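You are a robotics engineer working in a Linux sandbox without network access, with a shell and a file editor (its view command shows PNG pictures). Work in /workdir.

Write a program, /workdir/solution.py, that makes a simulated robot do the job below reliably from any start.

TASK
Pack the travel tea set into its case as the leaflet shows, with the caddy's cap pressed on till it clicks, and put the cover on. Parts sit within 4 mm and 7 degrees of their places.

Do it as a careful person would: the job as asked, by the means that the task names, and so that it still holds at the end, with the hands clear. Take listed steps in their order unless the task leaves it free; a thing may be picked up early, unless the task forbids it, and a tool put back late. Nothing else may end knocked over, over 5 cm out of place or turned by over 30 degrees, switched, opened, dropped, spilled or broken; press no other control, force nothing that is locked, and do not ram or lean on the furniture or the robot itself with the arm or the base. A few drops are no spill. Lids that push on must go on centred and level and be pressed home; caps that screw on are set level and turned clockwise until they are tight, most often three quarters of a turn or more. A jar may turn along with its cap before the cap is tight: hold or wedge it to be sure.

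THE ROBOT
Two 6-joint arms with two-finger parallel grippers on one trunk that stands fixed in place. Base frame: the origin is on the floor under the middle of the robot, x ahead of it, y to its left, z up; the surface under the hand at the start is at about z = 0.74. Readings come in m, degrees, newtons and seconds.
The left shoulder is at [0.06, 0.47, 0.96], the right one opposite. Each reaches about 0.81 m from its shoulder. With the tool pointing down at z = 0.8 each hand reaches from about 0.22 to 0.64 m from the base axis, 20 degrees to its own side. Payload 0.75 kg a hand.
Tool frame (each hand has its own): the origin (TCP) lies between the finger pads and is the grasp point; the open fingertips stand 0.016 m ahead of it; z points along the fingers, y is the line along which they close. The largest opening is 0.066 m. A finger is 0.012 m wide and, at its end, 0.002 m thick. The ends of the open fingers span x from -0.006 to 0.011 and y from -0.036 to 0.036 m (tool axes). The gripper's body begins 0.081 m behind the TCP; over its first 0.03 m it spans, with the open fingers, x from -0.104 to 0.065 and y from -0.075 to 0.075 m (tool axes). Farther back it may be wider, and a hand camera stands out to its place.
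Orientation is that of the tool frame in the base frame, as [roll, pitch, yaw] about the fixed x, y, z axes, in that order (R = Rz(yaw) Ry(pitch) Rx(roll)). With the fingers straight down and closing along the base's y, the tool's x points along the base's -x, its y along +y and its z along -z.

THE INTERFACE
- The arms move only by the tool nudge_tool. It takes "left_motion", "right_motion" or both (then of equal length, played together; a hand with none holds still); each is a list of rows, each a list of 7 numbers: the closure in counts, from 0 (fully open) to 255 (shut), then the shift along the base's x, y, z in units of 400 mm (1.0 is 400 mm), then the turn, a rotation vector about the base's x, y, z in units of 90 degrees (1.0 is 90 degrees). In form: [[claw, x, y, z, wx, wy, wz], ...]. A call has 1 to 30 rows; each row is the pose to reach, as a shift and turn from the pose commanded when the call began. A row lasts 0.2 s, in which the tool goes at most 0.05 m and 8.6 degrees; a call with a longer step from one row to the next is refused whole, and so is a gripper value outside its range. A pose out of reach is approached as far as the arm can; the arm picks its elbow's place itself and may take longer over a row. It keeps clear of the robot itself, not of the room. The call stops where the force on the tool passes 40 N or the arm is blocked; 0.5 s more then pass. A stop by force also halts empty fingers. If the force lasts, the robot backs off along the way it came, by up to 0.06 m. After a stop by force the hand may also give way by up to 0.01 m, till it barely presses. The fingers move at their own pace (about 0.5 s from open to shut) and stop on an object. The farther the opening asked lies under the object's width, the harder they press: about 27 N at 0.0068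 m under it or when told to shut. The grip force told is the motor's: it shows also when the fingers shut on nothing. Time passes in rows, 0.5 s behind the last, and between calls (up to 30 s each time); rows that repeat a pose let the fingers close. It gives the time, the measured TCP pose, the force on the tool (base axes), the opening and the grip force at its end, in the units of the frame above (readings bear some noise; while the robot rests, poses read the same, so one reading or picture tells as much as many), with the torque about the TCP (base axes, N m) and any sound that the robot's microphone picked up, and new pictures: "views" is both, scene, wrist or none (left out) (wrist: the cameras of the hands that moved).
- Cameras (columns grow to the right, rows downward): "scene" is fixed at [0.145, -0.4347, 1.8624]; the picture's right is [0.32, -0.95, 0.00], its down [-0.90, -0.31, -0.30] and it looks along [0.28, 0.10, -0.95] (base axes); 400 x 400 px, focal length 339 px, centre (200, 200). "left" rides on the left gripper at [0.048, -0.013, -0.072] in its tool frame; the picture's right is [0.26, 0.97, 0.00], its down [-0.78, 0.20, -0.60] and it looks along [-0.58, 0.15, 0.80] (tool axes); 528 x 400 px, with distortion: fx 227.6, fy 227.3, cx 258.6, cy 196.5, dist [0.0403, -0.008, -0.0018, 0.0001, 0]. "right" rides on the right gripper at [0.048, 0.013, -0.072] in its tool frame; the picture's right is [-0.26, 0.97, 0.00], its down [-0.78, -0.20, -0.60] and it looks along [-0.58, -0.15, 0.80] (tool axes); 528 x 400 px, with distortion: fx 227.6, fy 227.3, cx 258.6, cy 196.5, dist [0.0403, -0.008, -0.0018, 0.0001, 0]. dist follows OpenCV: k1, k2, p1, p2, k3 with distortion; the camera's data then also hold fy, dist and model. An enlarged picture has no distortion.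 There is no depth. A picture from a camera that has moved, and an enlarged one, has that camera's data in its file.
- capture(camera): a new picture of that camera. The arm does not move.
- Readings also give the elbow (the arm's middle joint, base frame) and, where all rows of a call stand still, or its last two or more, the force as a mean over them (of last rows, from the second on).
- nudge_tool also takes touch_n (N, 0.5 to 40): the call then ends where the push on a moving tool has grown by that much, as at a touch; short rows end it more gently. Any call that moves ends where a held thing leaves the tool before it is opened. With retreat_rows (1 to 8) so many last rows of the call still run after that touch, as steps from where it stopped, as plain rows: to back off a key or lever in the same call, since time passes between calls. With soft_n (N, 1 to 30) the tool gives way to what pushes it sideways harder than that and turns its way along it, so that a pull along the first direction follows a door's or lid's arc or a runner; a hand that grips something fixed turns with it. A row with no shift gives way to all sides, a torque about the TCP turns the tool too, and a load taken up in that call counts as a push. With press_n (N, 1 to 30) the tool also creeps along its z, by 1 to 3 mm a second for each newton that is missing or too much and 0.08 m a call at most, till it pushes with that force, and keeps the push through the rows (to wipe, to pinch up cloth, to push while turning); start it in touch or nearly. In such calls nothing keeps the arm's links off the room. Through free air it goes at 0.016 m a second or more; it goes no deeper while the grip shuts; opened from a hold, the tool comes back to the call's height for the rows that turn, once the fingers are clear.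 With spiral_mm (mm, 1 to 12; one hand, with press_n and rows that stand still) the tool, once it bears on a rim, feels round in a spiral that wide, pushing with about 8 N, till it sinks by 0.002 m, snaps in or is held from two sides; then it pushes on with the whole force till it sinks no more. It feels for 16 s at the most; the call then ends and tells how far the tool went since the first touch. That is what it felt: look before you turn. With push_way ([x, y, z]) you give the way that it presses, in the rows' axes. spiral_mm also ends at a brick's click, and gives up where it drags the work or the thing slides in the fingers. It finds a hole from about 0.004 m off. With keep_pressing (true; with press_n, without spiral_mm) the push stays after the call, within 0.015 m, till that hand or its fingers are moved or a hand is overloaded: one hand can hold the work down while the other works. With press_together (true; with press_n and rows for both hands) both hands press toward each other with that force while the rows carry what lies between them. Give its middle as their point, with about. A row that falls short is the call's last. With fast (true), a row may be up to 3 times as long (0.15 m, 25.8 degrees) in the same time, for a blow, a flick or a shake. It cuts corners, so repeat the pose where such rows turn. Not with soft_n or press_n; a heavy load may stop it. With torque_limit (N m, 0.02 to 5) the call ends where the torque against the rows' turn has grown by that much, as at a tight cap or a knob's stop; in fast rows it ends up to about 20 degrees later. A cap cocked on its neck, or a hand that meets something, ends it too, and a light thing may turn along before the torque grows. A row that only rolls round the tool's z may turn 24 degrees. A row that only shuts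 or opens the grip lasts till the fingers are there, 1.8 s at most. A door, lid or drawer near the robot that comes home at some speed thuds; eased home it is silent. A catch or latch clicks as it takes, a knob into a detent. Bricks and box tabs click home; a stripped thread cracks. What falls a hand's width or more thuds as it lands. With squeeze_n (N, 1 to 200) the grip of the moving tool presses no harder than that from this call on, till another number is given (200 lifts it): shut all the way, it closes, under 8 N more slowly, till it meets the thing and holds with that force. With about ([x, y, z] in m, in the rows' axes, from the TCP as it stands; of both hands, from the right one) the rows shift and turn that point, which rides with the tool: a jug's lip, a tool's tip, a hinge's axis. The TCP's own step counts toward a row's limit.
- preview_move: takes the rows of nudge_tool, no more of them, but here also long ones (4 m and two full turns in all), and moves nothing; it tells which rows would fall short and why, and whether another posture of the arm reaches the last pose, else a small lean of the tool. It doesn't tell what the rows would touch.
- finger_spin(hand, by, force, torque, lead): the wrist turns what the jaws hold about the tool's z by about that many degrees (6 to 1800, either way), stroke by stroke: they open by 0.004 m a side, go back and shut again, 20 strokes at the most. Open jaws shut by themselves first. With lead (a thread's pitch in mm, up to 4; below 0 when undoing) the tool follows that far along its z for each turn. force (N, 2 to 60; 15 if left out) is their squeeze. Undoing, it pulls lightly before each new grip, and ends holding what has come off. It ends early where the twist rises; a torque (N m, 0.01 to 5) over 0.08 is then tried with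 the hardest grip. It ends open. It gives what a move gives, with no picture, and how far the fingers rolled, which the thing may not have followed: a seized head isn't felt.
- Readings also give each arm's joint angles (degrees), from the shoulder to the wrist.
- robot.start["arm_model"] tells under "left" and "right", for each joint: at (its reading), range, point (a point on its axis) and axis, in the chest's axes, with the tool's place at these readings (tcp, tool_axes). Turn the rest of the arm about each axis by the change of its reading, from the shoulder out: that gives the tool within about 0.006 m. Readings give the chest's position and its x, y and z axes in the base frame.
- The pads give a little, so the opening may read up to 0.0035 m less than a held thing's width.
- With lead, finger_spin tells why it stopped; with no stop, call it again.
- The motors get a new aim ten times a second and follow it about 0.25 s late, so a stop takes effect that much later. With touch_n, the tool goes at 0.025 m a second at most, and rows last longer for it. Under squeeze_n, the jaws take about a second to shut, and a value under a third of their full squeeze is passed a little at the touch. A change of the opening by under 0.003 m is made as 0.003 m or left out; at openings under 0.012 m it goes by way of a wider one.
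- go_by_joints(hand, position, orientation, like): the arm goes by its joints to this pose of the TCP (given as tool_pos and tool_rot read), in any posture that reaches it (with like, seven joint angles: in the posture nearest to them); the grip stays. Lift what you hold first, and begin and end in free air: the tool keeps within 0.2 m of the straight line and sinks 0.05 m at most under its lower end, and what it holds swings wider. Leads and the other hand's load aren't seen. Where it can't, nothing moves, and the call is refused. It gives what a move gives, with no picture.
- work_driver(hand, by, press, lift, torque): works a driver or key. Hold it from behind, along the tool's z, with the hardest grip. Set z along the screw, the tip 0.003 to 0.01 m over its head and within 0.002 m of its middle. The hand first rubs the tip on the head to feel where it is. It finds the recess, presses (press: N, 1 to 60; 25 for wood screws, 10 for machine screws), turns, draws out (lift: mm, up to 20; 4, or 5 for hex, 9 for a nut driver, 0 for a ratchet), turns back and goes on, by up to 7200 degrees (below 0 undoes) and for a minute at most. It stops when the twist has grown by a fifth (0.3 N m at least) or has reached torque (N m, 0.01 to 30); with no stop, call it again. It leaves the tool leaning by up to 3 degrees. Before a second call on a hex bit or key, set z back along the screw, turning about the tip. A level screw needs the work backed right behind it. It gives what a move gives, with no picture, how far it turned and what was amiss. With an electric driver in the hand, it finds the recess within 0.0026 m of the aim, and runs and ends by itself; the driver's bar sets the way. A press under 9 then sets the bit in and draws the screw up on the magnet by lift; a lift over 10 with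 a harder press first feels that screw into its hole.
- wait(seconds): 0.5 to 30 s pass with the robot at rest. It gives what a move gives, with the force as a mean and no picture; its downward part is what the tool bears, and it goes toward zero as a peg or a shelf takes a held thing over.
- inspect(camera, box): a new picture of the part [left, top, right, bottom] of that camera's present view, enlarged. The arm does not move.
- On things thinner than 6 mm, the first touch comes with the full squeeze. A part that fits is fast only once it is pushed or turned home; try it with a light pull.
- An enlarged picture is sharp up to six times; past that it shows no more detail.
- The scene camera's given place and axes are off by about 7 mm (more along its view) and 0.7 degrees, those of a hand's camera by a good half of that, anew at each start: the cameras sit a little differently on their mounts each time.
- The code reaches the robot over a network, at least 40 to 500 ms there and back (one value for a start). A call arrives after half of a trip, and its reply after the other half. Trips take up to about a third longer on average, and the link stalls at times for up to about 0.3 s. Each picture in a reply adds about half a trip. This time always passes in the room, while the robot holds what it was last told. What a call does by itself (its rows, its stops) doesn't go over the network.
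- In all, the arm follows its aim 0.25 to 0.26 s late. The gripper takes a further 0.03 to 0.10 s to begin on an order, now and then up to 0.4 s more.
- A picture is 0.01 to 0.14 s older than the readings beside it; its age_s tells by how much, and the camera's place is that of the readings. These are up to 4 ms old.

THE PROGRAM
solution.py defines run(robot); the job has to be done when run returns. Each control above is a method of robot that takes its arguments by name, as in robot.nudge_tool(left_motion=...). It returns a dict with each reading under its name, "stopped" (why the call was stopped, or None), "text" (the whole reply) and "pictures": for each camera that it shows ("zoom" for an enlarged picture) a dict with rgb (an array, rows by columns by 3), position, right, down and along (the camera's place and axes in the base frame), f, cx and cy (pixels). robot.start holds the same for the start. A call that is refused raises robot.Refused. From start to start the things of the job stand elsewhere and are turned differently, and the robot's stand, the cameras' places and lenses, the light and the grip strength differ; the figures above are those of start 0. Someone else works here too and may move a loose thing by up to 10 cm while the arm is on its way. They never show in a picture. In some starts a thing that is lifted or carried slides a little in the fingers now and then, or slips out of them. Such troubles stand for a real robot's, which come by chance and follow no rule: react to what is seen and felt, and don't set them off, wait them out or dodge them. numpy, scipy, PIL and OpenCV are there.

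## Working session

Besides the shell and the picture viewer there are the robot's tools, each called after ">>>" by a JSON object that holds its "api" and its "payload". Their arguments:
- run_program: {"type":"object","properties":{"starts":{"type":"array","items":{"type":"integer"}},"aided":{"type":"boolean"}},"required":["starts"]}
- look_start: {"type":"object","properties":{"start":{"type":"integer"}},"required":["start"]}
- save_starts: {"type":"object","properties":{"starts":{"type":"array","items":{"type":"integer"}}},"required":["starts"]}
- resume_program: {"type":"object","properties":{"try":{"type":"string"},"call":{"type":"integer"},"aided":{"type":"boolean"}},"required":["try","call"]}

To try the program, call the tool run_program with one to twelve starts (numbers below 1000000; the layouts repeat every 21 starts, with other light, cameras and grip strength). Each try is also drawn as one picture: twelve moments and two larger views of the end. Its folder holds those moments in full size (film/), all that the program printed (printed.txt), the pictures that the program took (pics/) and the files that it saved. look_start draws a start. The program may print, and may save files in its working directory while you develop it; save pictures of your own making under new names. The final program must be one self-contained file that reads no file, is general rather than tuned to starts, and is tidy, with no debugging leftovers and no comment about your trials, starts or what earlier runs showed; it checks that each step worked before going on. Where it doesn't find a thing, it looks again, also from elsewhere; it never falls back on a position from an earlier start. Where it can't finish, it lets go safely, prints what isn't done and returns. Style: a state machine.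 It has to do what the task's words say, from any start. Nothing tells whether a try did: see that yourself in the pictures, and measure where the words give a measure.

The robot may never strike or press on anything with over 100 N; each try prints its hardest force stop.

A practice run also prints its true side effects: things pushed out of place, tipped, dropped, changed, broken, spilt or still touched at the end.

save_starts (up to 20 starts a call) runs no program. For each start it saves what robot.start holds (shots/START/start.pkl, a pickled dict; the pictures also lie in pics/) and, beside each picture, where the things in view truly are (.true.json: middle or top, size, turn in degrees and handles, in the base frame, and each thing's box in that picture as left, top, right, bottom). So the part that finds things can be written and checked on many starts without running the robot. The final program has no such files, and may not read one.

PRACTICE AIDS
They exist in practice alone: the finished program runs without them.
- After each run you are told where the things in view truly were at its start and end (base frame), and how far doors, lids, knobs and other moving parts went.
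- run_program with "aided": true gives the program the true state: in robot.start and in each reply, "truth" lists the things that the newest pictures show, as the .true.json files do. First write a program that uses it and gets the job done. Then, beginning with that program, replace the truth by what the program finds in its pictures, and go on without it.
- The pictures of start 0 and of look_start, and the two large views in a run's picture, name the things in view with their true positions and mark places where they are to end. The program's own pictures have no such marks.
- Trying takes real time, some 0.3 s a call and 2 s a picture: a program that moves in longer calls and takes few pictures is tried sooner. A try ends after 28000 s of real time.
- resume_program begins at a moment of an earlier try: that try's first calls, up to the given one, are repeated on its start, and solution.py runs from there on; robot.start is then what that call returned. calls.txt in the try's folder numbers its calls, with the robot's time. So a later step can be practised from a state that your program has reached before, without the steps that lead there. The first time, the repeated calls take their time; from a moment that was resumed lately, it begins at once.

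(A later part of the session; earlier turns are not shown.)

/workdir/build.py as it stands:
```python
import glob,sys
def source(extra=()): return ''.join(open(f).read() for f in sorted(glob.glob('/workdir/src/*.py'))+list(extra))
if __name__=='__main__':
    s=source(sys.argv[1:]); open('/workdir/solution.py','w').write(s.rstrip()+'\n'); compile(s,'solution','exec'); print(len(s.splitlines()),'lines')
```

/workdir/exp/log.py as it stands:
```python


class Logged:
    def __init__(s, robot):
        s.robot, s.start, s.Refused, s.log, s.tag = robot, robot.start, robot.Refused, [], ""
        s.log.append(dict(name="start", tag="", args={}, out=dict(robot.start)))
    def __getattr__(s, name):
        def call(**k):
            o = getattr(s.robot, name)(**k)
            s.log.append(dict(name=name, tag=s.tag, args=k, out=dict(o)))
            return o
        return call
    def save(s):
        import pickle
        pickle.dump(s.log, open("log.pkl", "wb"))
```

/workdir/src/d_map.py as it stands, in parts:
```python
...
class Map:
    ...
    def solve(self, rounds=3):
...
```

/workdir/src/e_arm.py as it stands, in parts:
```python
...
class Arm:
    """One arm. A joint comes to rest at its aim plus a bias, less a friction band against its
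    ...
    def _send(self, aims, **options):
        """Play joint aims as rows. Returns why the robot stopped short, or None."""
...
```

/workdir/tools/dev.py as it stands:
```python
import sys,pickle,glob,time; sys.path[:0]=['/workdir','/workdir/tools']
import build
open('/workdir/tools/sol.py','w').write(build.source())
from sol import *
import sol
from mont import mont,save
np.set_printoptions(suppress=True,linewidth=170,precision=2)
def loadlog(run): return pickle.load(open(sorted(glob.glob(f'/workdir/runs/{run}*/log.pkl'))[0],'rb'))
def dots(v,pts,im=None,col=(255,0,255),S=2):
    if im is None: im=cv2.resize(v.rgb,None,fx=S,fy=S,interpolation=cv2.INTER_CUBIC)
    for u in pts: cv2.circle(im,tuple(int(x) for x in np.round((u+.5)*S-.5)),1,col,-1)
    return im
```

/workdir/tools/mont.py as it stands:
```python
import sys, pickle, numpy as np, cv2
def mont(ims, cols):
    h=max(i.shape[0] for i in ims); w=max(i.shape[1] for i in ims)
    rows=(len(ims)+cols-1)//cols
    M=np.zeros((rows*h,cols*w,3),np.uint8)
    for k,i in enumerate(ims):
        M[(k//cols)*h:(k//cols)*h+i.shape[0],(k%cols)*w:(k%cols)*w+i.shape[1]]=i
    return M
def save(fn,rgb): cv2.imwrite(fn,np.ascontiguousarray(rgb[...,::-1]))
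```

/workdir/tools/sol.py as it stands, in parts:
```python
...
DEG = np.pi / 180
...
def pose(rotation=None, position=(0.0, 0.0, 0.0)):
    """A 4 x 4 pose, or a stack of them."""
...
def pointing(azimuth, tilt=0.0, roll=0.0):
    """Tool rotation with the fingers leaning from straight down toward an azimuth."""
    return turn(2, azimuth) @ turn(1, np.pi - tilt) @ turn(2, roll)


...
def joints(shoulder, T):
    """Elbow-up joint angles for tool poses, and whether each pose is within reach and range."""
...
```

View /workdir/out/m2.png

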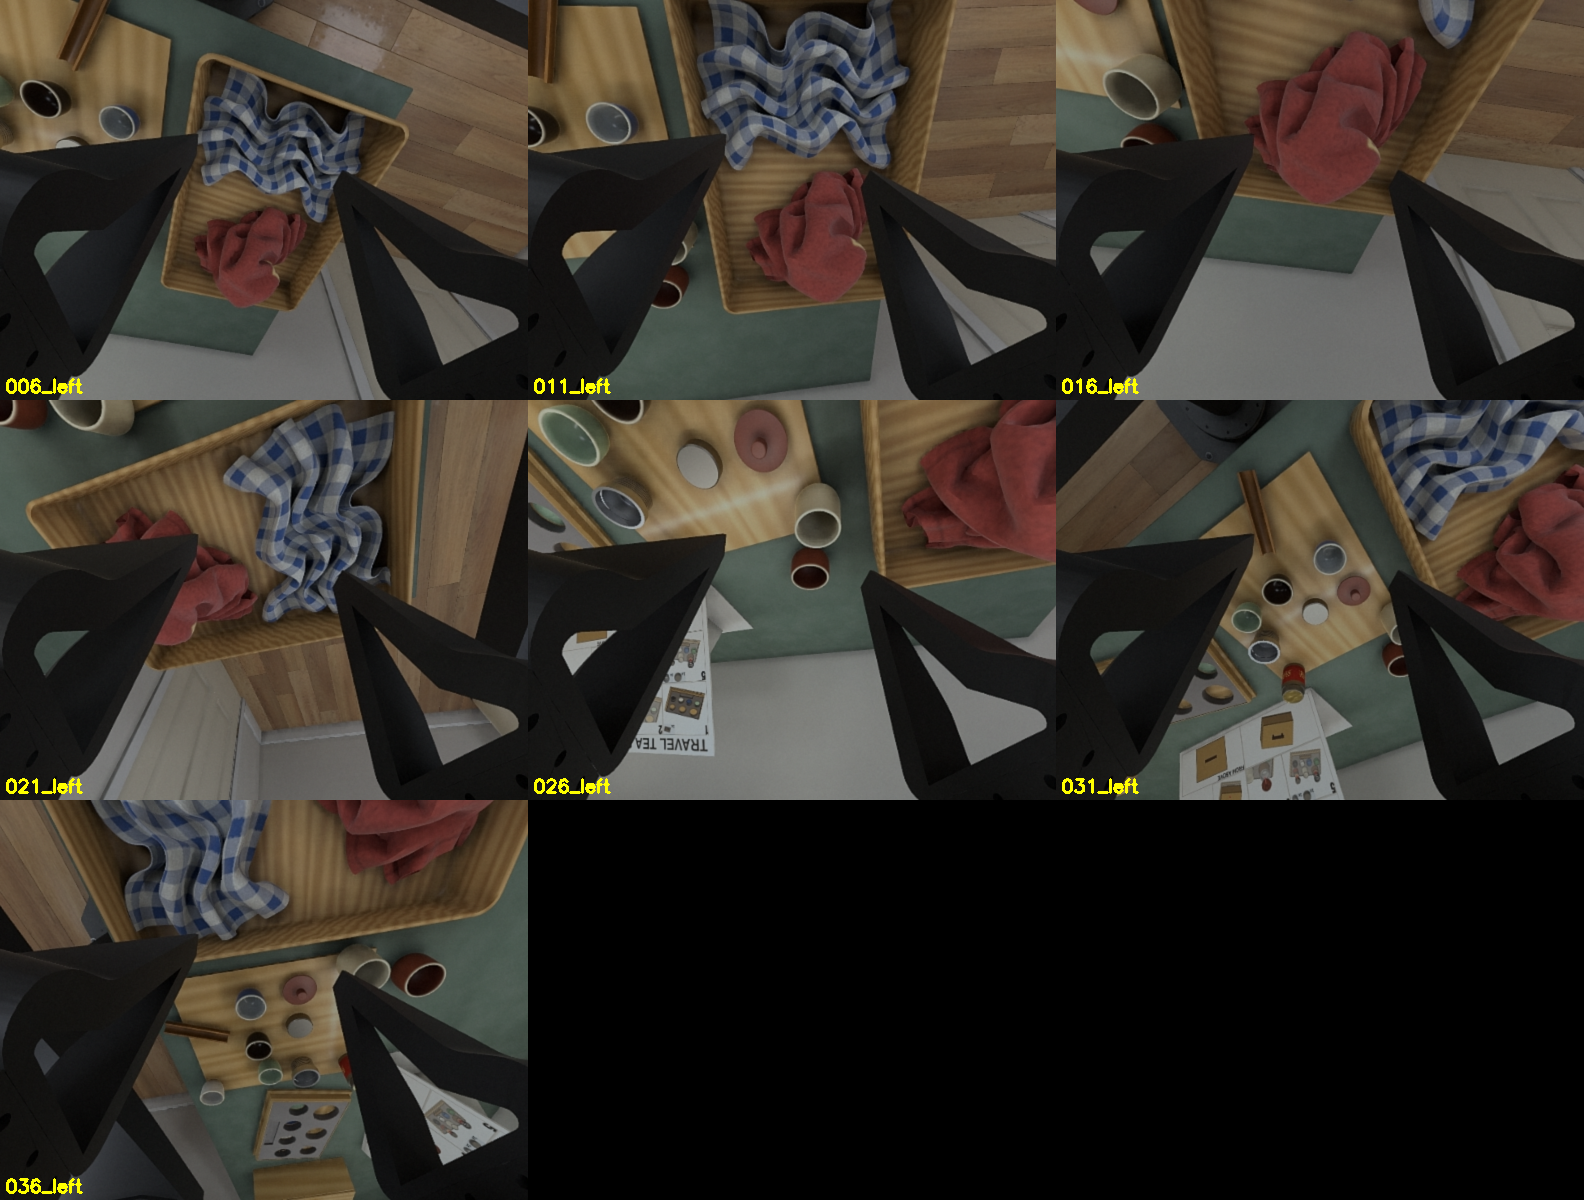

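View /workdir/out/m1.png

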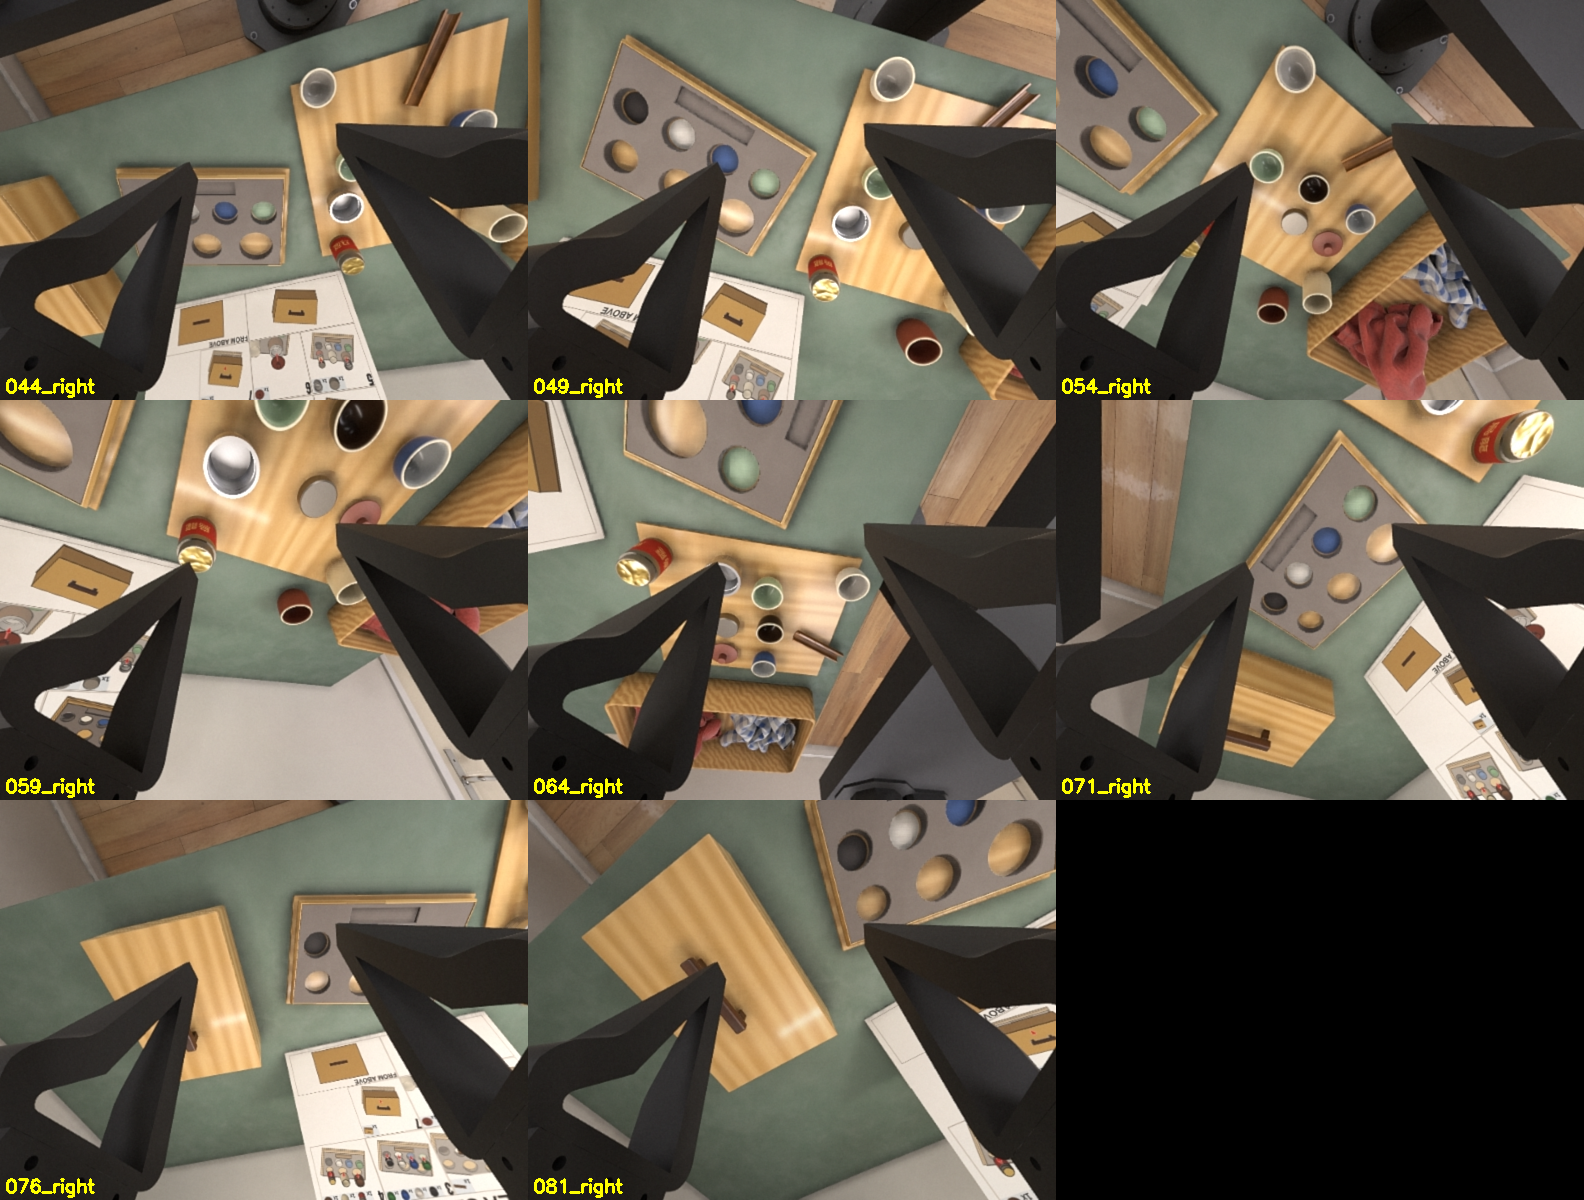

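```bash
cd /workdir; cat > tools/fr2.py <<'EOF'
from dev import *
def series(log,hand):
    st=log[0]['out']
    class R: start=st
    arm=Arm(R,hand); aim=arm.reading; out=[]
    for e in log[1:]:
        if e['name']!='nudge_tool' or hand+'_motion' not in e['args']: continue
        rows=np.array(e['args'][hand+'_motion'])
        Ts=pose(Rotation.from_rotvec(rows[:,4:]*90,degrees=True).as_matrix()@aim[:3,:3],aim[:3,3]+rows[:,1:4]*.4)
        aim=Ts[-1]; arm.reply=e['out']
        out.append((joints(arm.shoulder,Ts)[0],arm.q,np.array(e['out'][hand+'_joint angles']),e['out']['clock']))
    return out
if __name__=='__main__':
  for run in ['010_start21','010_start25']:
    log=loadlog(run)
    S=series(log,'right'); 
    for k in range(1,len(S)):
        a,q,j,t=S[k]; a0,q0,_,t0=S[k-1]
        print(len(a),'%.1f'%(t-t0),'daim',np.round((a[-1]-a0[-1])/DEG,2),'dq',np.round((q-q0)/DEG,2),'lag',np.round((q-a[-1])/DEG,2))
    print()
EOF
cd tools; python fr2.py | sed 's/  */ /g'
```

```text
10 55.5 daim [ 40.21 25.42 -24.8 6.86 7.83 39.46] dq [ 39.77 24.51 -23.29 6.02 6.98 39.32] lag [-0.22 -0.66 1.06 -0.31 -0.4 -0.01]
2 1.2 daim [-0.89 -1.56 -0.47 -1.18 0.58 -0.26] dq [-0.17 -0.34 -0.65 -0.9 0.7 -0. ] lag [ 0.5 0.56 0.88 -0.03 -0.29 0.25]
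2 1.2 daim [-0.09 -0.13 1.34 1.03 -0.33 -0.05] dq [-0.08 -0.1 0.33 0.83 -0.14 -0.06] lag [ 0.51 0.59 -0.13 -0.22 -0.1 0.24]
10 3.4 daim [ -6.2 24.13 -28.19 -5.55 16.52 -35.92] dq [ -6.62 23.01 -27. -4.61 16.12 -35.8 ] lag [ 0.09 -0.52 1.06 0.73 -0.51 0.36]
2 1.2 daim [ 1.11 -1.33 -0.1 -0.68 0.16 -0.12] dq [ 0.31 0.1 -0.67 -0.65 0.7 -0.01] lag [-0.71 0.91 0.49 0.75 0.03 0.46]
2 1.2 daim [ 0.08 -0.18 1.43 -0.03 -0.58 -0.07] dq [ 0.29 -0.03 0.75 -0.31 -0.5 -0.13] lag [-0.5 1.06 -0.19 0.47 0.11 0.41]
7 2.8 daim [20.21 2.76 -5.39 -0.74 -7.25 -1.83] dq [20.13 1.49 -4.34 -0.56 -7.54 -2.01] lag [-0.58 -0.21 0.87 0.65 -0.18 0.22]
2 1.2 daim [ 0. -1.52 -0.1 -0.06 0.52 0.39] dq [ 0.04 0.05 -0.58 -0.3 0.74 -0.02] lag [-0.54 1.36 0.38 0.42 0.04 -0.19]
2 1.2 daim [-0.71 -0.17 1.26 0.45 -0.47 0.15] dq [ 0.01 -0.15 0.6 0.31 -0.45 0.08] lag [ 0.18 1.38 -0.28 0.28 0.06 -0.27]
8 3.0 daim [-13.75 -0.07 7.89 -0.53 -29.93 -1.96] dq [-13.91 -0.29 8.41 -0.12 -30.22 -2.02] lag [ 0.02 1.16 0.23 0.7 -0.23 -0.33]
2 1.2 daim [ 0.87 1.62 -1.45 -0.17 0.44 0.65] dq [ 0.11 0.09 -0.2 -0.05 0.21 0.22] lag [-0.75 -0.37 1.49 0.83 -0.46 -0.76]
2 1.3 daim [ 0.03 0.06 -0.25 -0.08 0.05 0.12] dq [ 0.04 0.21 -0.53 0.1 0.32 0.01] lag [-0.73 -0.22 1.21 1. -0.19 -0.87]
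19 5.1 daim [ -7.5 -17.33 21.55 -5.2 7.94 -81.1 ] dq [ -6.8 -15.12 18.75 -5.12 9.91 -80.56] lag [-0.02 1.99 -1.58 1.08 1.78 -0.34]
2 1.2 daim [ 0.77 -0.77 1.81 -0.17 -2.15 -0.14] dq [-0.02 -0.83 1.84 -0.26 -1.92 -0.29] lag [-0.81 1.93 -1.55 0.99 2.02 -0.48]
2 1.3 daim [ 0.04 0. 0.02 0.34 -0.11 0.41] dq [ 0.07 -0.04 0.07 0.29 -0.16 0.02] lag [-0.78 1.89 -1.5 0.93 1.97 -0.87]
20 5.4 daim [ -6.17 -2.16 -1.8 6.47 3.47 103.22] dq [ -5.08 -3.28 0.19 5.58 1.32 103.57] lag [ 0.31 0.77 0.49 0.04 -0.18 -0.51]
14 3.6 daim [-2.74 -1.04 -0.38 3.23 1.66 52.36] dq [-2.47 -0.88 -0.64 2.54 2.3 52.93] lag [ 0.57 0.93 0.23 -0.65 0.46 0.05]
2 1.3 daim [-0.61 2.43 -0.69 1.49 1.3 -1.17] dq [-0.48 1.25 -0.3 1.26 0.97 -0.56] lag [ 0.7 -0.24 0.62 -0.88 0.13 0.67]
2 1.4 daim [-0.1 -1.59 -0.27 0.19 0.25 -0.22] dq [-0.11 -0.36 -0.51 0.27 0.25 -0.36] lag [ 0.69 0.99 0.38 -0.8 0.14 0.52]
20 5.4 daim [-37.43 -19.2 14.02 -7.26 14.87 -87.13] dq [-38.14 -19.34 12.79 -5.78 15.18 -87.69] lag [-0.02 0.85 -0.85 0.69 0.44 -0.03]
2 1.3 daim [ 1.43 1.51 0.19 -1.2 -0.43 0.91] dq [ 0.61 0.33 0.38 -1. -0.23 0.15] lag [-0.84 -0.33 -0.66 0.89 0.64 -0.79]
2 1.3 daim [ 0.06 -1.41 -1.21 -0.16 -0. 0.28] dq [ 0.18 -0.43 -0.36 -0.21 -0.28 0.31] lag [-0.72 0.65 0.19 0.84 0.36 -0.76]
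8 3.0 daim [ -4.17 30.15 -29.54 3.58 6.27 17.09] dq [ -3.23 29.3 -29.1 2.97 5.93 17.44] lag [ 0.22 -0.2 0.62 0.23 0.01 -0.41]
2 1.3 daim [-0.2 -1.46 -0.37 0.28 0.41 -0.7 ] dq [-0.2 -0.1 -0.5 0.21 0.58 0.07] lag [0.22 1.16 0.5 0.16 0.18 0.36]
2 1.3 daim [ 0. -0.12 1.09 0.05 -0.29 -0.24] dq [-0.13 -0.24 0.45 0.5 -0.64 -0.19] lag [ 0.09 1.04 -0.14 0.61 -0.17 0.42]
11 3.6 daim [ 16.67 -38.36 44.15 -1.63 -20.64 -4.37] dq [ 15.92 -39.09 43.76 -1.62 -20. -4.95] lag [-0.66 0.3 -0.53 0.63 0.47 -0.16]

10 45.2 daim [ 40.61 25.05 -23.88 6.97 7.18 39.86] dq [ 40.57 23.88 -22.23 6.18 6.28 40.02] lag [-0.23 -0.44 0.2 0.1 0.16 -0.12]
2 0.9 daim [-1.12 -1.61 -0.5 -1.16 0.62 -0.53] dq [-0.83 -0.46 -0.45 -1.02 0.33 -0.07] lag [ 0.06 0.71 0.25 0.24 -0.13 0.34]
2 1.0 daim [ 0.51 1.29 -0.04 0.98 0.19 -0.21] dq [-0.01 0.14 -0.26 0.88 0.44 -0.05] lag [-0.46 -0.45 0.02 0.14 0.11 0.5 ]
10 2.7 daim [ -6.48 22.93 -26.83 -5.46 16.17 -36.04] dq [ -6.19 23.04 -26.68 -4.67 16.32 -36.31] lag [-0.18 -0.34 0.17 0.94 0.26 0.22]
2 1.0 daim [ 0.62 -1.27 -0.06 -0.59 -0.47 0.45] dq [ 0.06 0.07 -0.27 -0.5 -0.27 -0.02] lag [-0.74 1. -0.04 1.03 0.46 -0.25]
2 1.0 daim [ 0.11 -0.14 1.5 -0.07 0.31 0.13] dq [ 0.17 -0.17 1.23 -0.05 0.04 0.21] lag [-0.68 0.97 -0.31 1.05 0.19 -0.17]
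7 2.0 daim [20.3 2.75 -5.71 -0.92 -7.47 -2.18] dq [20.59 1.75 -5.38 -1.1 -7.14 -1.6 ] lag [-0.39 -0.03 0.02 0.88 0.51 0.41]
2 1.0 daim [-0.74 -1.46 0.57 0.38 -0.04 -0.24] dq [-0.33 -0.02 -0.15 0.43 -0.14 -0.34] lag [ 0.02 1.4 -0.69 0.92 0.41 0.32]
2 1.0 daim [ 0.48 -0.17 0.18 -0.38 0.32 0.38] dq [-0.02 -0.17 0.04 0. 0.33 -0.02] lag [-0.48 1.4 -0.83 1.3 0.42 -0.07]
9 2.5 daim [-14.15 -0.06 8.08 -0.38 -30.28 -2.05] dq [-13.62 -0.26 9.05 -0.55 -30.68 -2.39] lag [ 0.06 1.2 0.14 1.13 0.02 -0.41]
2 0.9 daim [-0.04 1.47 -1.47 0.33 0.7 1.04] dq [-0.16 0.26 -1.26 0.22 1.01 0.37] lag [-0.06 -0.02 0.34 1.02 0.33 -1.09]
2 1.1 daim [ 0.54 -1.35 0.77 -0.35 -0.45 0.24] dq [ 0.19 -0.03 -0.12 -0.44 -0.25 0.71] lag [-0.41 1.3 -0.55 0.93 0.53 -0.62]
19 4.5 daim [ -7.26 -15.84 20.77 -4.92 8.08 -81.44] dq [ -7.11 -15.07 19.03 -4.57 10.28 -81.13] lag [-0.26 2.07 -2.29 1.28 2.73 -0.31]
2 1.0 daim [ 0.71 -0.76 1.86 -0.22 -2.46 -0.09] dq [ 0.01 -0.82 1.78 -0.21 -2.21 -0.68] lag [-0.96 2.01 -2.37 1.28 2.98 -0.9 ]
2 0.9 daim [ 0.2 0. 0.1 0. -0.16 0.77] dq [ 0.23 -0.03 0.09 -0.01 -0.13 0.24] lag [-0.93 1.98 -2.39 1.27 3.01 -1.43]
20 4.7 daim [ -5.9 -2.16 -1.37 6.74 3.41 103.28] dq [ -4.94 -3.27 0.6 5.93 0.73 103.75] lag [ 0.03 0.87 -0.43 0.46 0.32 -0.96]
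14 3.4 daim [-2.72 -1.04 -0.33 3.3 1.63 52.44] dq [-2.19 -1.24 -0.04 2.24 1.55 53.51] lag [ 0.55 0.67 -0.14 -0.6 0.25 0.11]
2 1.0 daim [-0.95 2.57 -1.55 1.63 2.49 -1.77] dq [-1.05 1.32 -1. 1.59 2.36 -1.31] lag [ 0.46 -0.59 0.42 -0.64 0.12 0.57]
2 0.9 daim [ 0.55 -0. -0.42 0.07 0.15 -0.07] dq [ 0.29 0.16 -0.52 -0.05 0.14 0.03] lag [ 0.2 -0.42 0.31 -0.75 0.11 0.67]
20 4.7 daim [-38.02 -20.57 13.58 -7.22 14.84 -87.22] dq [-38.59 -19.62 12.13 -5.26 15.64 -87.94] lag [-0.36 0.53 -1.15 1.21 0.9 -0.05]
2 1.0 daim [ 1.36 1.48 0.67 -1.57 -0.91 1.06] dq [ 0.82 0.49 0.74 -1.57 -0.88 0.17] lag [-0.9 -0.46 -1.07 1.22 0.93 -0.94]
2 1.0 daim [ 0.09 -1.42 -0.78 -0.04 0.25 0.34] dq [ 0.18 -0.2 -0.28 -0.18 0.44 0.62] lag [-0.81 0.76 -0.58 1.08 1.12 -0.66]
8 2.2 daim [ -3.84 29.92 -29.48 3.71 5.9 16.95] dq [ -2.99 29.13 -29.34 3.48 5.53 17.4 ] lag [ 0.04 -0.04 -0.43 0.85 0.75 -0.21]
2 1.0 daim [-0.4 -1.65 -0.08 -0.39 0.23 -0.95] dq [-0.57 -0.24 -0.14 -0.13 0.39 -0.48] lag [-0.13 1.37 -0.49 1.11 0.9 0.26]
2 0.9 daim [ 0.57 -0.16 0.69 0.36 -0.22 -0. ] dq [ 0.15 -0.32 -0.09 0.04 -0.3 -0.03] lag [-0.55 1.21 -1.27 0.79 0.82 0.22]
11 2.9 daim [ 15.89 -38.34 44.41 -1.38 -20.79 -4.29] dq [ 15.57 -38.99 44.22 -1.06 -20.49 -5.09] lag [-0.87 0.56 -1.46 1.1 1.12 -0.58]
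```

```bash
cd /workdir; cat > exp/creep.py <<'EOF'

def jpath(arm, T):
    a, b = arm.q + arm.offset, arm.solve(T)[0]
    n = int(np.abs(b - a).max() / (5 * DEG)) + 2
    return a + (b - a) * (0.5 - 0.5 * np.cos(np.pi * np.arange(1, n + 1) / n))[:, None]
def run(robot):
    robot = Logged(robot)
    a = Arm(robot, "right")
    def rest(n=3):
        for i in range(n): a.reply = robot.wait(seconds=0.5)
    rng = np.random.default_rng(0)
    for x, y, z, az, tilt, roll in [(0.42, -0.25, 0.92, 30, 0, 0), (0.50, -0.15, 0.93, 40, 15, 0), (0.43, -0.25, 0.98, 115, -5, 0), (0.36, -0.3, 0.93, -30, 0, 0)]:
        T = pose(pointing(az * DEG, tilt * DEG), [x, y, z])
        robot.tag = "big"; a._send(jpath(a, T)); rest()
        q0 = a.aim
        for d in (1.5, 1.8, 2.1, 0.6, 0.0, -0.6, -1.2, -1.5):
            robot.tag = "step"; a._send(np.array([q0 + d * DEG * np.array([.6, 1, -.8, .4, .4, .4])] * 2)); rest(2)
    robot.save()
EOF
python build.py exp/log.py exp/creep.py
```

```text
679 lines
```

>>> {"api": "run_program", "payload": {"starts": [21]}}

```text
start 21: the program ran to its end; ended at 159 s after 113 calls; force stops 0; side effects: none; picture: runs/011_start21/film.png
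truly, at the start (base frame, m): fitted tea case middle [0.482, -0.362, 0.753], turned -105.0 degrees; clay brewing pot middle [0.676, 0.064, 0.763], turned 24.0 degrees; sharing pitcher middle [0.581, 0.1, 0.778], turned -126.0 degrees; sealed travel caddy middle [0.598, -0.131, 0.779], turned 46.0 degrees; tasting cup middle [0.433, -0.103, 0.765], turned 92.0 degrees; tasting cup middle [0.42, 0.062, 0.765], turned -90.0 degrees; tasting cup middle [0.313, -0.139, 0.765], turned -67.0 degrees; tasting cup middle [0.42, -0.03, 0.765], turned -90.0 degrees; steel infuser middle [0.5, -0.122, 0.766], turned -90.0 degrees; clay pot lid middle [0.5, 0.062, 0.761], turned -90.0 degrees; bamboo tea scoop middle [0.323, 0.012, 0.755], turned -25.0 degrees; bamboo case cover middle [0.473, -0.697, 0.8], turned 178.0 degrees; travel caddy cap middle [0.497, -0.012, 0.756], turned -4.0 degrees; tea ware board middle [0.46, -0.03, 0.744], turned -90.0 degrees; checked towel middle [0.394, 0.3, 0.762], its own corners [[0.302, 0.399, 0.771], [0.302, 0.193, 0.774], [0.489, 0.206, 0.746], [0.5, 0.417, 0.746]], 36% lying open
truly, at the end (base frame, m): fitted tea case middle [0.482, -0.362, 0.753], turned -105.0 degrees; clay brewing pot middle [0.676, 0.064, 0.763], turned 24.0 degrees; sharing pitcher middle [0.581, 0.1, 0.778], turned -126.0 degrees; sealed travel caddy middle [0.598, -0.131, 0.779], turned 46.0 degrees; tasting cup middle [0.433, -0.103, 0.765], turned 92.0 degrees; tasting cup middle [0.42, 0.062, 0.765], turned -90.0 degrees; tasting cup middle [0.313, -0.139, 0.765], turned -67.0 degrees; tasting cup middle [0.42, -0.03, 0.765], turned -90.0 degrees; steel infuser middle [0.5, -0.122, 0.766], turned -90.0 degrees; clay pot lid middle [0.5, 0.062, 0.761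], turned -90.0 degrees; bamboo tea scoop middle [0.323, 0.012, 0.755], turned -25.0 degrees; bamboo case cover middle [0.473, -0.697, 0.8], turned 178.0 degrees; travel caddy cap middle [0.497, -0.012, 0.756], turned -4.0 degrees; tea ware board middle [0.46, -0.03, 0.744], turned -90.0 degrees; travel tea set leaflet middle [0.767, -0.347, 0.873], turned -89.0 degrees; checked towel middle [0.394, 0.3, 0.762], its own corners [[0.302, 0.399, 0.771], [0.302, 0.193, 0.774], [0.489, 0.206, 0.746], [0.5, 0.417, 0.746]], 36% lying open
```

```bash
cd /workdir/tools; cat > fr3.py <<'EOF'
from dev import *
log=loadlog(sys.argv[1]); hand='right'
class R: start=log[0]['out']
arm=Arm(R,hand); aim=arm.reading
line=''
for e in log[1:]:
    if e['name']=='nudge_tool':
        rows=np.array(e['args'][hand+'_motion'])
        Ts=pose(Rotation.from_rotvec(rows[:,4:]*90,degrees=True).as_matrix()@aim[:3,:3],aim[:3,3]+rows[:,1:4]*.4); aim=Ts[-1]
        print(line); line=e['tag'][:3]+' '+(str(np.round(joints(arm.shoulder,aim)[0]/DEG)) if e['tag']=='big' else '')
    arm.reply=e['out']; qa=joints(arm.shoulder,aim)[0]
    line+=' '+str(np.round((arm.q-qa)/DEG,2))
print(line)
print(log[2]['out']['text'])
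print(arm.q/DEG, e['out']['right_joint angles'])
EOF
python fr3.py 011 | sed 's/  */ /g; s/\[ /[/g'
```

```text
big [31. 17. 95. -0. 68. 1.] [0.2 -0.54 0.41 0.53 -0.08 -0.3 ] [0.18 -0.48 0.36 0.53 -0.09 -0.32] [0.17 -0.49 0.42 0.53 -0.13 -0.22] [0.12 -0.48 0.42 0.53 -0.15 -0.27]
ste [-0.44 -0.64 1.25 0.3 -0.23 -0.76] [-0.42 -0.62 1.19 0.3 -0.19 -0.75] [-0.41 -0.64 1.2 0.29 -0.28 -0.74]
ste [-0.41 -0.53 1.16 0.19 -0.13 -0.58] [-0.4 -0.51 1.09 0.19 -0.09 -0.57] [-0.37 -0.53 1.11 0.19 -0.19 -0.54]
ste [-0.34 -0.62 1.25 0.08 -0.22 -0.55] [-0.33 -0.63 1.27 0.08 -0.33 -0.54] [-0.31 -0.6 1.21 0.08 -0.29 -0.52]
ste [0.12 0.7 0.31 0.77 0.01 -0.52] [0.07 0.63 0.41 0.77 -0.03 -0.48] [0.09 0.58 0.43 0.77 0.01 -0.46]
ste [0.21 0.82 0.04 0.46 0.13 -0.16] [0.19 0.8 0.07 0.46 0.12 -0.18] [0.17 0.76 0.11 0.46 0.12 -0.2 ]
ste [-0.02 0.88 -0.11 0.79 0.29 -0.54] [-0.02 0.78 -0. 0.79 0.18 -0.55] [-0.04 0.74 0.04 0.79 0.18 -0.56]
ste [0.22 0.78 0.01 0.59 0.13 -0.46] [0.2 0.74 0.06 0.59 0.12 -0.38] [0.19 0.75 0.15 0.59 0.12 -0.39]
ste [0.06 0.8 0.19 0.71 -0.09 -0.28] [0.05 0.77 0.23 0.71 -0.1 -0.29] [0.03 0.76 0.25 0.71 -0.11 -0.31]
big [36. 30. 74. 1. 62. -5.] [-0.64 -0.03 0.9 0.77 0.19 -0.22] [-0.54 -0. 0.82 0.85 0.06 -0.46] [-0.5 0.02 0.78 0.72 0.06 -0.35] [-0.48 0.04 0.73 0.72 0.1 -0.33]
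ste [-0.48 -0.24 1.21 0.51 -0.29 -0.73] [-0.47 -0.17 1.1 0.51 -0.24 -0.72] [-0.43 -0.13 0.99 0.5 -0.18 -0.67]
ste [-0.57 -0.38 1.27 0.49 -0.47 -0.81] [-0.55 -0.36 1.23 0.49 -0.46 -0.79] [-0.53 -0.34 1.19 0.48 -0.44 -0.77]
ste [-0.62 -0.15 1.12 0.68 -0.12 -0.74] [-0.59 -0.11 1.02 0.67 -0.07 -0.72] [-0.59 -0.14 1.07 0.68 -0.19 -0.72]
ste [0.07 1.28 0.45 0.99 -0.4 -0.44] [0.06 1.24 0.49 0.96 -0.4 -0.34] [0.04 1.21 0.52 0.97 -0.41 -0.36]
ste [0.21 1.25 0.42 0.77 -0.3 -0.3 ] [0.19 1.22 0.45 0.78 -0.3 -0.32] [0.17 1.19 0.47 0.78 -0.29 -0.34]
ste [-0.03 1.36 0.12 1.06 0.16 -0.65] [-0.05 1.3 0.19 1.07 0.14 -0.67] [-0.06 1.29 0.21 1.07 0.13 -0.68]
ste [0.1 1.33 0.25 0.97 0.09 -0.57] [0.09 1.3 0.27 0.98 0.09 -0.59] [0.07 1.27 0.3 0.98 0.1 -0.61]
ste [0.18 1.29 0.29 0.56 -0.08 -0.59] [0.16 1.27 0.33 0.57 -0.1 -0.61] [0.15 1.24 0.36 0.54 -0.1 -0.51]
big [33. 15. 85. -5. 80. -81.] [-0.01 1.97 -1.49 1.07 1.87 -0.35] [-0.03 1.91 -1.41 1.07 1.85 -0.37] [-0.05 1.88 -1.39 1.07 1.86 -0.39] [-0.08 1.88 -1.37 1.07 1.83 -0.42]
ste [-0.68 0.48 -0.32 0.73 1.58 -0.67] [-0.66 0.49 -0.38 0.74 1.62 -0.65] [-0.63 0.54 -0.46 0.74 1.67 -0.63]
ste [-0.65 0.51 -0.42 0.64 1.58 -0.58] [-0.62 0.48 -0.39 0.63 1.49 -0.56] [-0.6 0.53 -0.48 0.63 1.53 -0.53]
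ste [-0.58 0.41 -0.39 0.56 1.68 -0.56] [-0.61 0.43 -0.45 0.66 1.69 -0.61] [-0.58 0.44 -0.49 0.66 1.72 -0.68]
ste [-0.05 1.79 -1.41 1.19 1.88 -0.34] [-0.07 1.75 -1.35 1.19 1.86 -0.35] [-0.09 1.73 -1.32 1.19 1.85 -0.37]
ste [0.06 1.84 -1.44 0.96 1.87 -0.26] [0.04 1.82 -1.41 0.96 1.86 -0.28] [0.03 1.78 -1.37 0.96 1.86 -0.3 ]
ste [-0.11 1.95 -1.57 1.24 2. -0.58] [-0.14 1.76 -1.29 1.21 1.72 -0.59] [-0.16 1.72 -1.2 1.21 1.66 -0.61]
ste [0.11 1.76 -1.26 0.99 1.69 -0.39] [0.09 1.72 -1.22 0.99 1.69 -0.41] [0.09 1.69 -1.18 0.99 1.68 -0.41]
ste [-0.03 1.91 -1.38 1.1 1.81 -0.59] [-0.05 1.87 -1.34 1.1 1.81 -0.61] [-0.06 1.85 -1.33 1.1 1.83 -0.62]
big [30. 6. 106. -1. 69. 24.] [0.47 0.47 0.03 -0.1 0.1 -0.6 ]
big [30. 3. 113. 0. 65. 60.] [0.56 0.1 0.19 -0.53 0.12 0.09] [0.55 0.09 0.23 -0.53 0.1 0.08] [0.53 0.05 0.27 -0.53 0.09 0.06] [0.56 0.08 0.24 -0.58 0.18 0.21]
ste [-0.01 -0.67 0.8 -0.53 0.27 0.15] [0.05 -0.66 0.77 -0.62 0.24 0.25] [0.04 -0.69 0.77 -0.57 0.19 0.22]
ste [0.09 -0.73 0.9 -0.7 0.13 0.33] [0.1 -0.7 0.82 -0.7 0.18 0.35] [0.09 -0.73 0.84 -0.64 0.11 0.31]
ste [0. -0.71 0.89 -0.62 0.05 0.22] [0.03 -0.66 0.8 -0.62 0.09 0.25] [0.02 -0.7 0.81 -0.57 0.03 0.22]
ste [0.86 0.48 -0.18 -0.55 0.44 0.9 ] [0.82 0.44 -0.12 -0.55 0.43 0.87] [0.8 0.41 -0.08 -0.55 0.42 0.85]
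ste [0.64 0.26 0.01 -0.33 0.25 0.48] [0.58 0.28 0.01 -0.24 0.28 0.38] [0.56 0.24 0.05 -0.24 0.27 0.36]
ste [0.75 0.31 -0.02 -0.57 0.34 0.67] [0.73 0.28 0.02 -0.57 0.33 0.65] [0.72 0.25 0.05 -0.57 0.33 0.65]
ste [0.57 0.33 -0.01 -0.34 0.07 0.48] [0.54 0.33 -0. -0.3 0.21 0.43] [0.52 0.31 -0. -0.3 0.23 0.41]
ste [0.74 0.24 0.14 -0.75 0.03 0.62] [0.68 0.25 0.13 -0.65 0.08 0.52] [0.67 0.23 0.17 -0.66 0.06 0.62]
clock: 3.8
left_tool_pos: [0.288, 0.0169, 1.0357]
left_tool_rot: [178.7, -0.7, 179.7]
left_contact_force: [0.8, -1.0, -0.1]
left_mean force: [0.68, -1.76, 0.68]
left_wrist_torque: [0.03, -0.01, 0.03]
left_grip_width: 0.0659
left_grasp_force: 0.0
left_joint angles: [63.3, 34.4, 0.0, 43.8, 0.1, 103.3, 62.9]
left_elbow: [0.1579, 0.2751, 1.1741]
right_tool_pos: [0.4173, -0.2481, 0.9218]
right_tool_rot: [179.5, 0.2, -149.7]
right_contact_force: [-1.1, 0.1, 2.9]
right_mean force: [-0.09, 0.81, 3.0]
right_wrist_torque: [-0.13, 0.03, 0.0]
right_grip_width: 0.0659
right_grasp_force: 0.1
right_joint angles: [31.6, 16.2, 0.0, 95.3, 0.5, 68.3, 1.1]
right_elbow: [0.18, -0.3961, 1.2321]
chest position: [0.0, 0.0001, 0.9598]
chest axes: [[1.0, 0.0, 0.0], [0.0, 1.0, 0.0], [0.0, 0.0, 1.0]]
[29.3 1.24 113.95 -1.26 64.37 59.54] [29.3, 1.3, 0.0, 113.9, -1.2, 64.3, 59.5]
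```

```bash
cd /workdir/tools; cat > fr4.py <<'EOF'
from dev import *
log=loadlog(sys.argv[1]); hand='right'
class R: start=log[0]['out']
arm=Arm(R,hand); prev=None
np.set_printoptions(precision=2)
for i,e in enumerate(log[1:],1):
    if e['name']=='nudge_tool':
        rows=np.array(e['args'][hand+'_motion']); arm.reply=log[i+2]['out'] if i+2<len(log) and log[i+2]['name']=='wait' else e['out']; T=arm.reading; j=np.delete(arm.reply['right_joint angles'],2)
        if prev is not None and e['tag']=='step':
            print('cmd',rows[-1,1:4]*400,rows[-1,4:]*90,'got',(T-prev)[:3,3]*1e3,Rotation.from_matrix(T[:3,:3]@prev[:3,:3].T).as_rotvec(degrees=True),'dj',j-pj)
        else: print()
        prev=T; pj=j
EOF
python fr4.py 011 | sed 's/  */ /g; s/\[ /[/g'; head -c 1200 ../runs/011_start21/calls.txt
```

```text
cmd [-1.74 9.05 -5.26] [-0.01 1.06 0.08] got [-2.1 2.8 -7.9] [-0.45 1.36 0.1 ] dj [0.3 1.4 -0.4 0.4 0.5 0.2]
cmd [-0.38 1.8 -1.07] [-0. 0.21 0.02] got [-0.3 1.8 -1.4] [-0.15 0.26 -0.1 ] dj [0.2 0.4 -0.3 0.1 0.2 0.2]
cmd [-0.39 1.8 -1.07] [-0.01 0.21 0.02] got [-0.5 1.8 -1. ] [-0.05 0.09 0.1 ] dj [0.2 0.2 -0.1 0. 0. 0.2]
cmd [1.86 -9.03 5.3 ] [0.02 -1.06 -0.08] got [1. -3.4 0.3] [0.19 -0.12 -0. ] dj [-0.4 -0.3 0.4 0. -0.3 -0.6]
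cmd [0.66 -3.62 2.09] [-0. -0.42 -0.03] got [1.9 -3.3 2.3] [-0.23 -0.6 -0.09] dj [-0.3 -0.5 0.2 -0.5 -0.1 0. ]
cmd [0.62 -3.63 2.07] [-0. -0.42 -0.03] got [1.1 -3.9 2.6] [0.29 -0.3 -0. ] dj [-0.5 -0.5 0.3 0. -0.2 -0.5]
cmd [0.57 -3.63 2.05] [-0.01 -0.42 -0.03] got [-0.3 -2.9 1.4] [-0.19 -0.46 0.1 ] dj [-0.2 -0.7 0.7 -0.4 -0.4 -0.1]
cmd [0.27 -1.82 1.02] [-0.01 -0.21 -0.02] got [0.9 -2.4 0.5] [0.15 -0.26 -0.3 ] dj [-0.3 -0.3 0.2 0. -0.2 0. ]

cmd [-4.11 9.93 -7.59] [0.06 1.17 0.2 ] got [-4.1 9.8 -7.2] [-0.07 0.85 0.62] dj [1. 1.4 -1. 0.3 0.4 0.3]
cmd [-0.86 1.97 -1.53] [0.01 0.23 0.04] got [-0.1 1.2 -0.5] [0.14 -0.01 0.02] dj [0.1 0.1 0. 0. -0.1 0.1]
cmd [-0.88 1.96 -1.53] [0.01 0.23 0.04] got [-1.3 1.8 -2.9] [-0.02 0.63 -0.11] dj [0.1 0.5 -0.5 0.5 0.4 0.1]
cmd [4.24 -9.88 7.62] [-0.05 -1.17 -0.2 ] got [2. -3. -1.8] [-0.11 -0.48 0.01] dj [-0.3 -0.2 0.7 -0.5 -0.8 -0.2]
cmd [1.6 -3.99 3.02] [-0.03 -0.47 -0.08] got [1.2 -3.5 3.5] [-0.18 -0.54 0.08] dj [-0.2 -0.6 0.5 -0.3 -0.2 -0.3]
cmd [1.55 -4. 3.01] [-0.03 -0.47 -0.08] got [2.1 -5.1 3.2] [-0.01 -0.14 -0.02] dj [-0.6 -0.5 0.2 0. 0.2 -0.5]
cmd [1.49 -4.02 3. ] [-0.04 -0.47 -0.08] got [0.8 -3.4 2.7] [-0.1 -0.48 0. ] dj [-0.2 -0.6 0.6 -0.3 -0.4 -0.1]
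cmd [0.73 -2.02 1.49] [-0.02 -0.23 -0.04] got [1.4 -2.2 1.6] [-0.25 -0.6 0.05] dj [-0.1 -0.4 0.4 -0.6 -0.3 -0.1]

cmd [-1.6 9.51 -5.34] [0.01 1.02 0.14] got [-1.9 2.7 0.2] [0.05 0.36 -0.12] dj [0.3 0.1 -0.2 0.3 0.4 0.4]
cmd [-0.36 1.9 -1.08] [-0. 0.2 0.03] got [0.2 2.1 -0.9] [0. 0. 0.] dj [0.2 0.3 -0.3 0. 0. 0.2]
cmd [-0.37 1.89 -1.09] [-0. 0.2 0.03] got [-1. 1.7 -0.4] [-0.04 0.31 0.18] dj [0.2 0.2 -0.2 0.1 0.2 0. ]
cmd [1.72 -9.49 5.38] [0. -1.02 -0.14] got [1.7 -2.8 -0.3] [0.13 -0.27 -0.08] dj [-0.4 -0.2 0.3 0. -0.4 -0.4]
cmd [0.6 -3.81 2.12] [-0.01 -0.41 -0.06] got [0.8 -3.6 2.1] [-0.19 -0.53 0.03] dj [-0.2 -0.6 0.6 -0.5 -0.3 -0.2]
cmd [0.56 -3.81 2.1 ] [-0.01 -0.41 -0.06] got [0.8 -4.3 1.6] [0.26 -0.32 0.03] dj [-0.6 -0.6 0.5 0. -0.3 -0.5]
cmd [0.51 -3.82 2.08] [-0.01 -0.41 -0.06] got [-0.1 -2.9 2.3] [-0.19 -0.53 0.03] dj [-0.1 -0.6 0.5 -0.5 -0.2 0. ]
cmd [0.24 -1.91 1.03] [-0.01 -0.2 -0.03] got [0.8 -2.4 0.6] [0. 0. 0.] dj [-0.3 -0.2 0.1 0. 0. -0.4]


cmd [-0.26 8.33 -3.4 ] [0.02 1.05 0.05] got [-1.1 4.2 -1.2] [0.05 0.89 -0.6 ] dj [0.4 0.7 -0.7 0.6 0.7 0.6]
cmd [-0.08 1.67 -0.7 ] [0. 0.21 0.01] got [-0.2 1.7 -0.8] [-0.04 0.14 0. ] dj [0.2 0.3 -0.1 0. 0. 0.3]
cmd [-0.09 1.67 -0.7 ] [-0. 0.21 0.01] got [0.4 1.7 -0.7] [0.1 0.17 -0. ] dj [0.1 0.3 -0.3 0.2 0. 0. ]
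cmd [0.36 -8.34 3.45] [-0.01 -1.05 -0.05] got [0.6 -2.6 0.9] [-0.3 -0.52 0.1 ] dj [-0.1 -0.4 0.3 -0.5 -0.2 0. ]
cmd [0.08 -3.33 1.34] [-0.01 -0.42 -0.02] got [0.2 -3.8 1.7] [0.33 -0.42 0.1 ] dj [-0.6 -0.8 0.6 0. -0.4 -0.6]
cmd [0.04 -3.33 1.32] [-0.01 -0.42 -0.02] got [0. -3.5 1.3] [-0.3 -0.52 0. ] dj [-0.3 -0.5 0.5 -0.5 -0.2 -0.1]
cmd [0. -3.32 1.3 ] [-0.02 -0.42 -0.02] got [0.7 -3.3 1.2] [0.25 -0.37 -0.1 ] dj [-0.5 -0.6 0.5 0. -0.3 -0.3]
cmd [-0.01 -1.66 0.64] [-0.01 -0.21 -0.01] got [-0.2 -2. 0.3] [-0.25 -0.43 0.1 ] dj [0. -0.4 0.4 -0.5 -0.4 0. ]
1 2.4 s nudge_tool
2 3.8 s wait
3 5.1 s wait
4 6.5 s wait
5 7.7 s nudge_tool
6 9.0 s wait
7 10.4 s wait
8 11.7 s nudge_tool
9 13.0 s wait
10 14.3 s wait
11 15.5 s nudge_tool
12 16.9 s wait
13 18.2 s wait
14 19.5 s nudge_tool
15 20.9 s wait
16 22.3 s wait
17 23.5 s nudge_tool
18 24.8 s wait
19 26.2 s wait
20 27.4 s nudge_tool
21 28.7 s wait
22 30.1 s wait
23 31.3 s nudge_tool
24 32.6 s wait
25 34.0 s wait
26 35.2 s nudge_tool
27 36.5 s wait
28 37.9 s wait
29 40.0 s nudge_tool
30 41.3 s wait
31 42.6 s wait
32 44.0 s wait
33 45.2 s nudge_tool
34 46.5 s wait
35 48.0 s wait
36 49.2 s nudge_tool
37 50.5 s wait
38 51.8 s wait
39 53.1 s nudge_tool
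40 54.4 s wait
41 55.7 s wait
42 56.9 s nudge_tool
43 58.3 s wait
44 59.6 s wait
45 60.8 s nudge_tool
46 62.2 s wait
47 63.5 s wait
48 64.8 s nudge_tool
49 66.3 s wait
50 67.6 s wait
51 68.9 s nudge_tool
52 70.2 s wait
53 71.6 s wait
54 72.9 s nudge_tool
55 74.2 s wait
56 75.5 s wait
57 79.8 s nudge_tool
58 81.2 s wait
59 82.6 s wait
60 83.9 s wait
61 85.2 s nudge_tool
62 86.5 s wait
63 87.8 s wait
64 89.1 s nudge_tool
65 90.4 s wait
66 91.7 s wait
67 93.0 s nudge_tool
68 94.3 s wait
69 95.6 s wait
70 96.9 s nudge_tool
71 98.2 s wait
72 99.5 s wa
```

```bash
cd /workdir; cat > exp/creep.py <<'EOF'

def jpath(arm, T):
    a, b = arm.q + arm.offset, arm.solve(T)[0]
    n = int(np.abs(b - a).max() / (5 * DEG)) + 2
    return a + (b - a) * (0.5 - 0.5 * np.cos(np.pi * np.arange(1, n + 1) / n))[:, None]
def run(robot):
    a = Arm(robot, "right")
    T = pose(pointing(30 * DEG, 0), [0.42, -0.25, 0.92])
    a._send(jpath(a, T))
    np.set_printoptions(suppress=True, linewidth=200, precision=1)
    for j in range(6):
        q0 = a.aim + 2 * DEG; a._send(np.array([q0] * 4)); Q = []
        for k in range(16):
            a._send(np.array([q0 + np.eye(6)[j] * k * 0.1 * DEG] * 3)); Q.append(np.delete(a.reply["right_joint angles"], 2))
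        Q = np.array(Q) - Q[0]
        print(j); print(np.round(Q.T * 10).astype(int))
EOF
python build.py exp/creep.py
```

```text
662 lines
```

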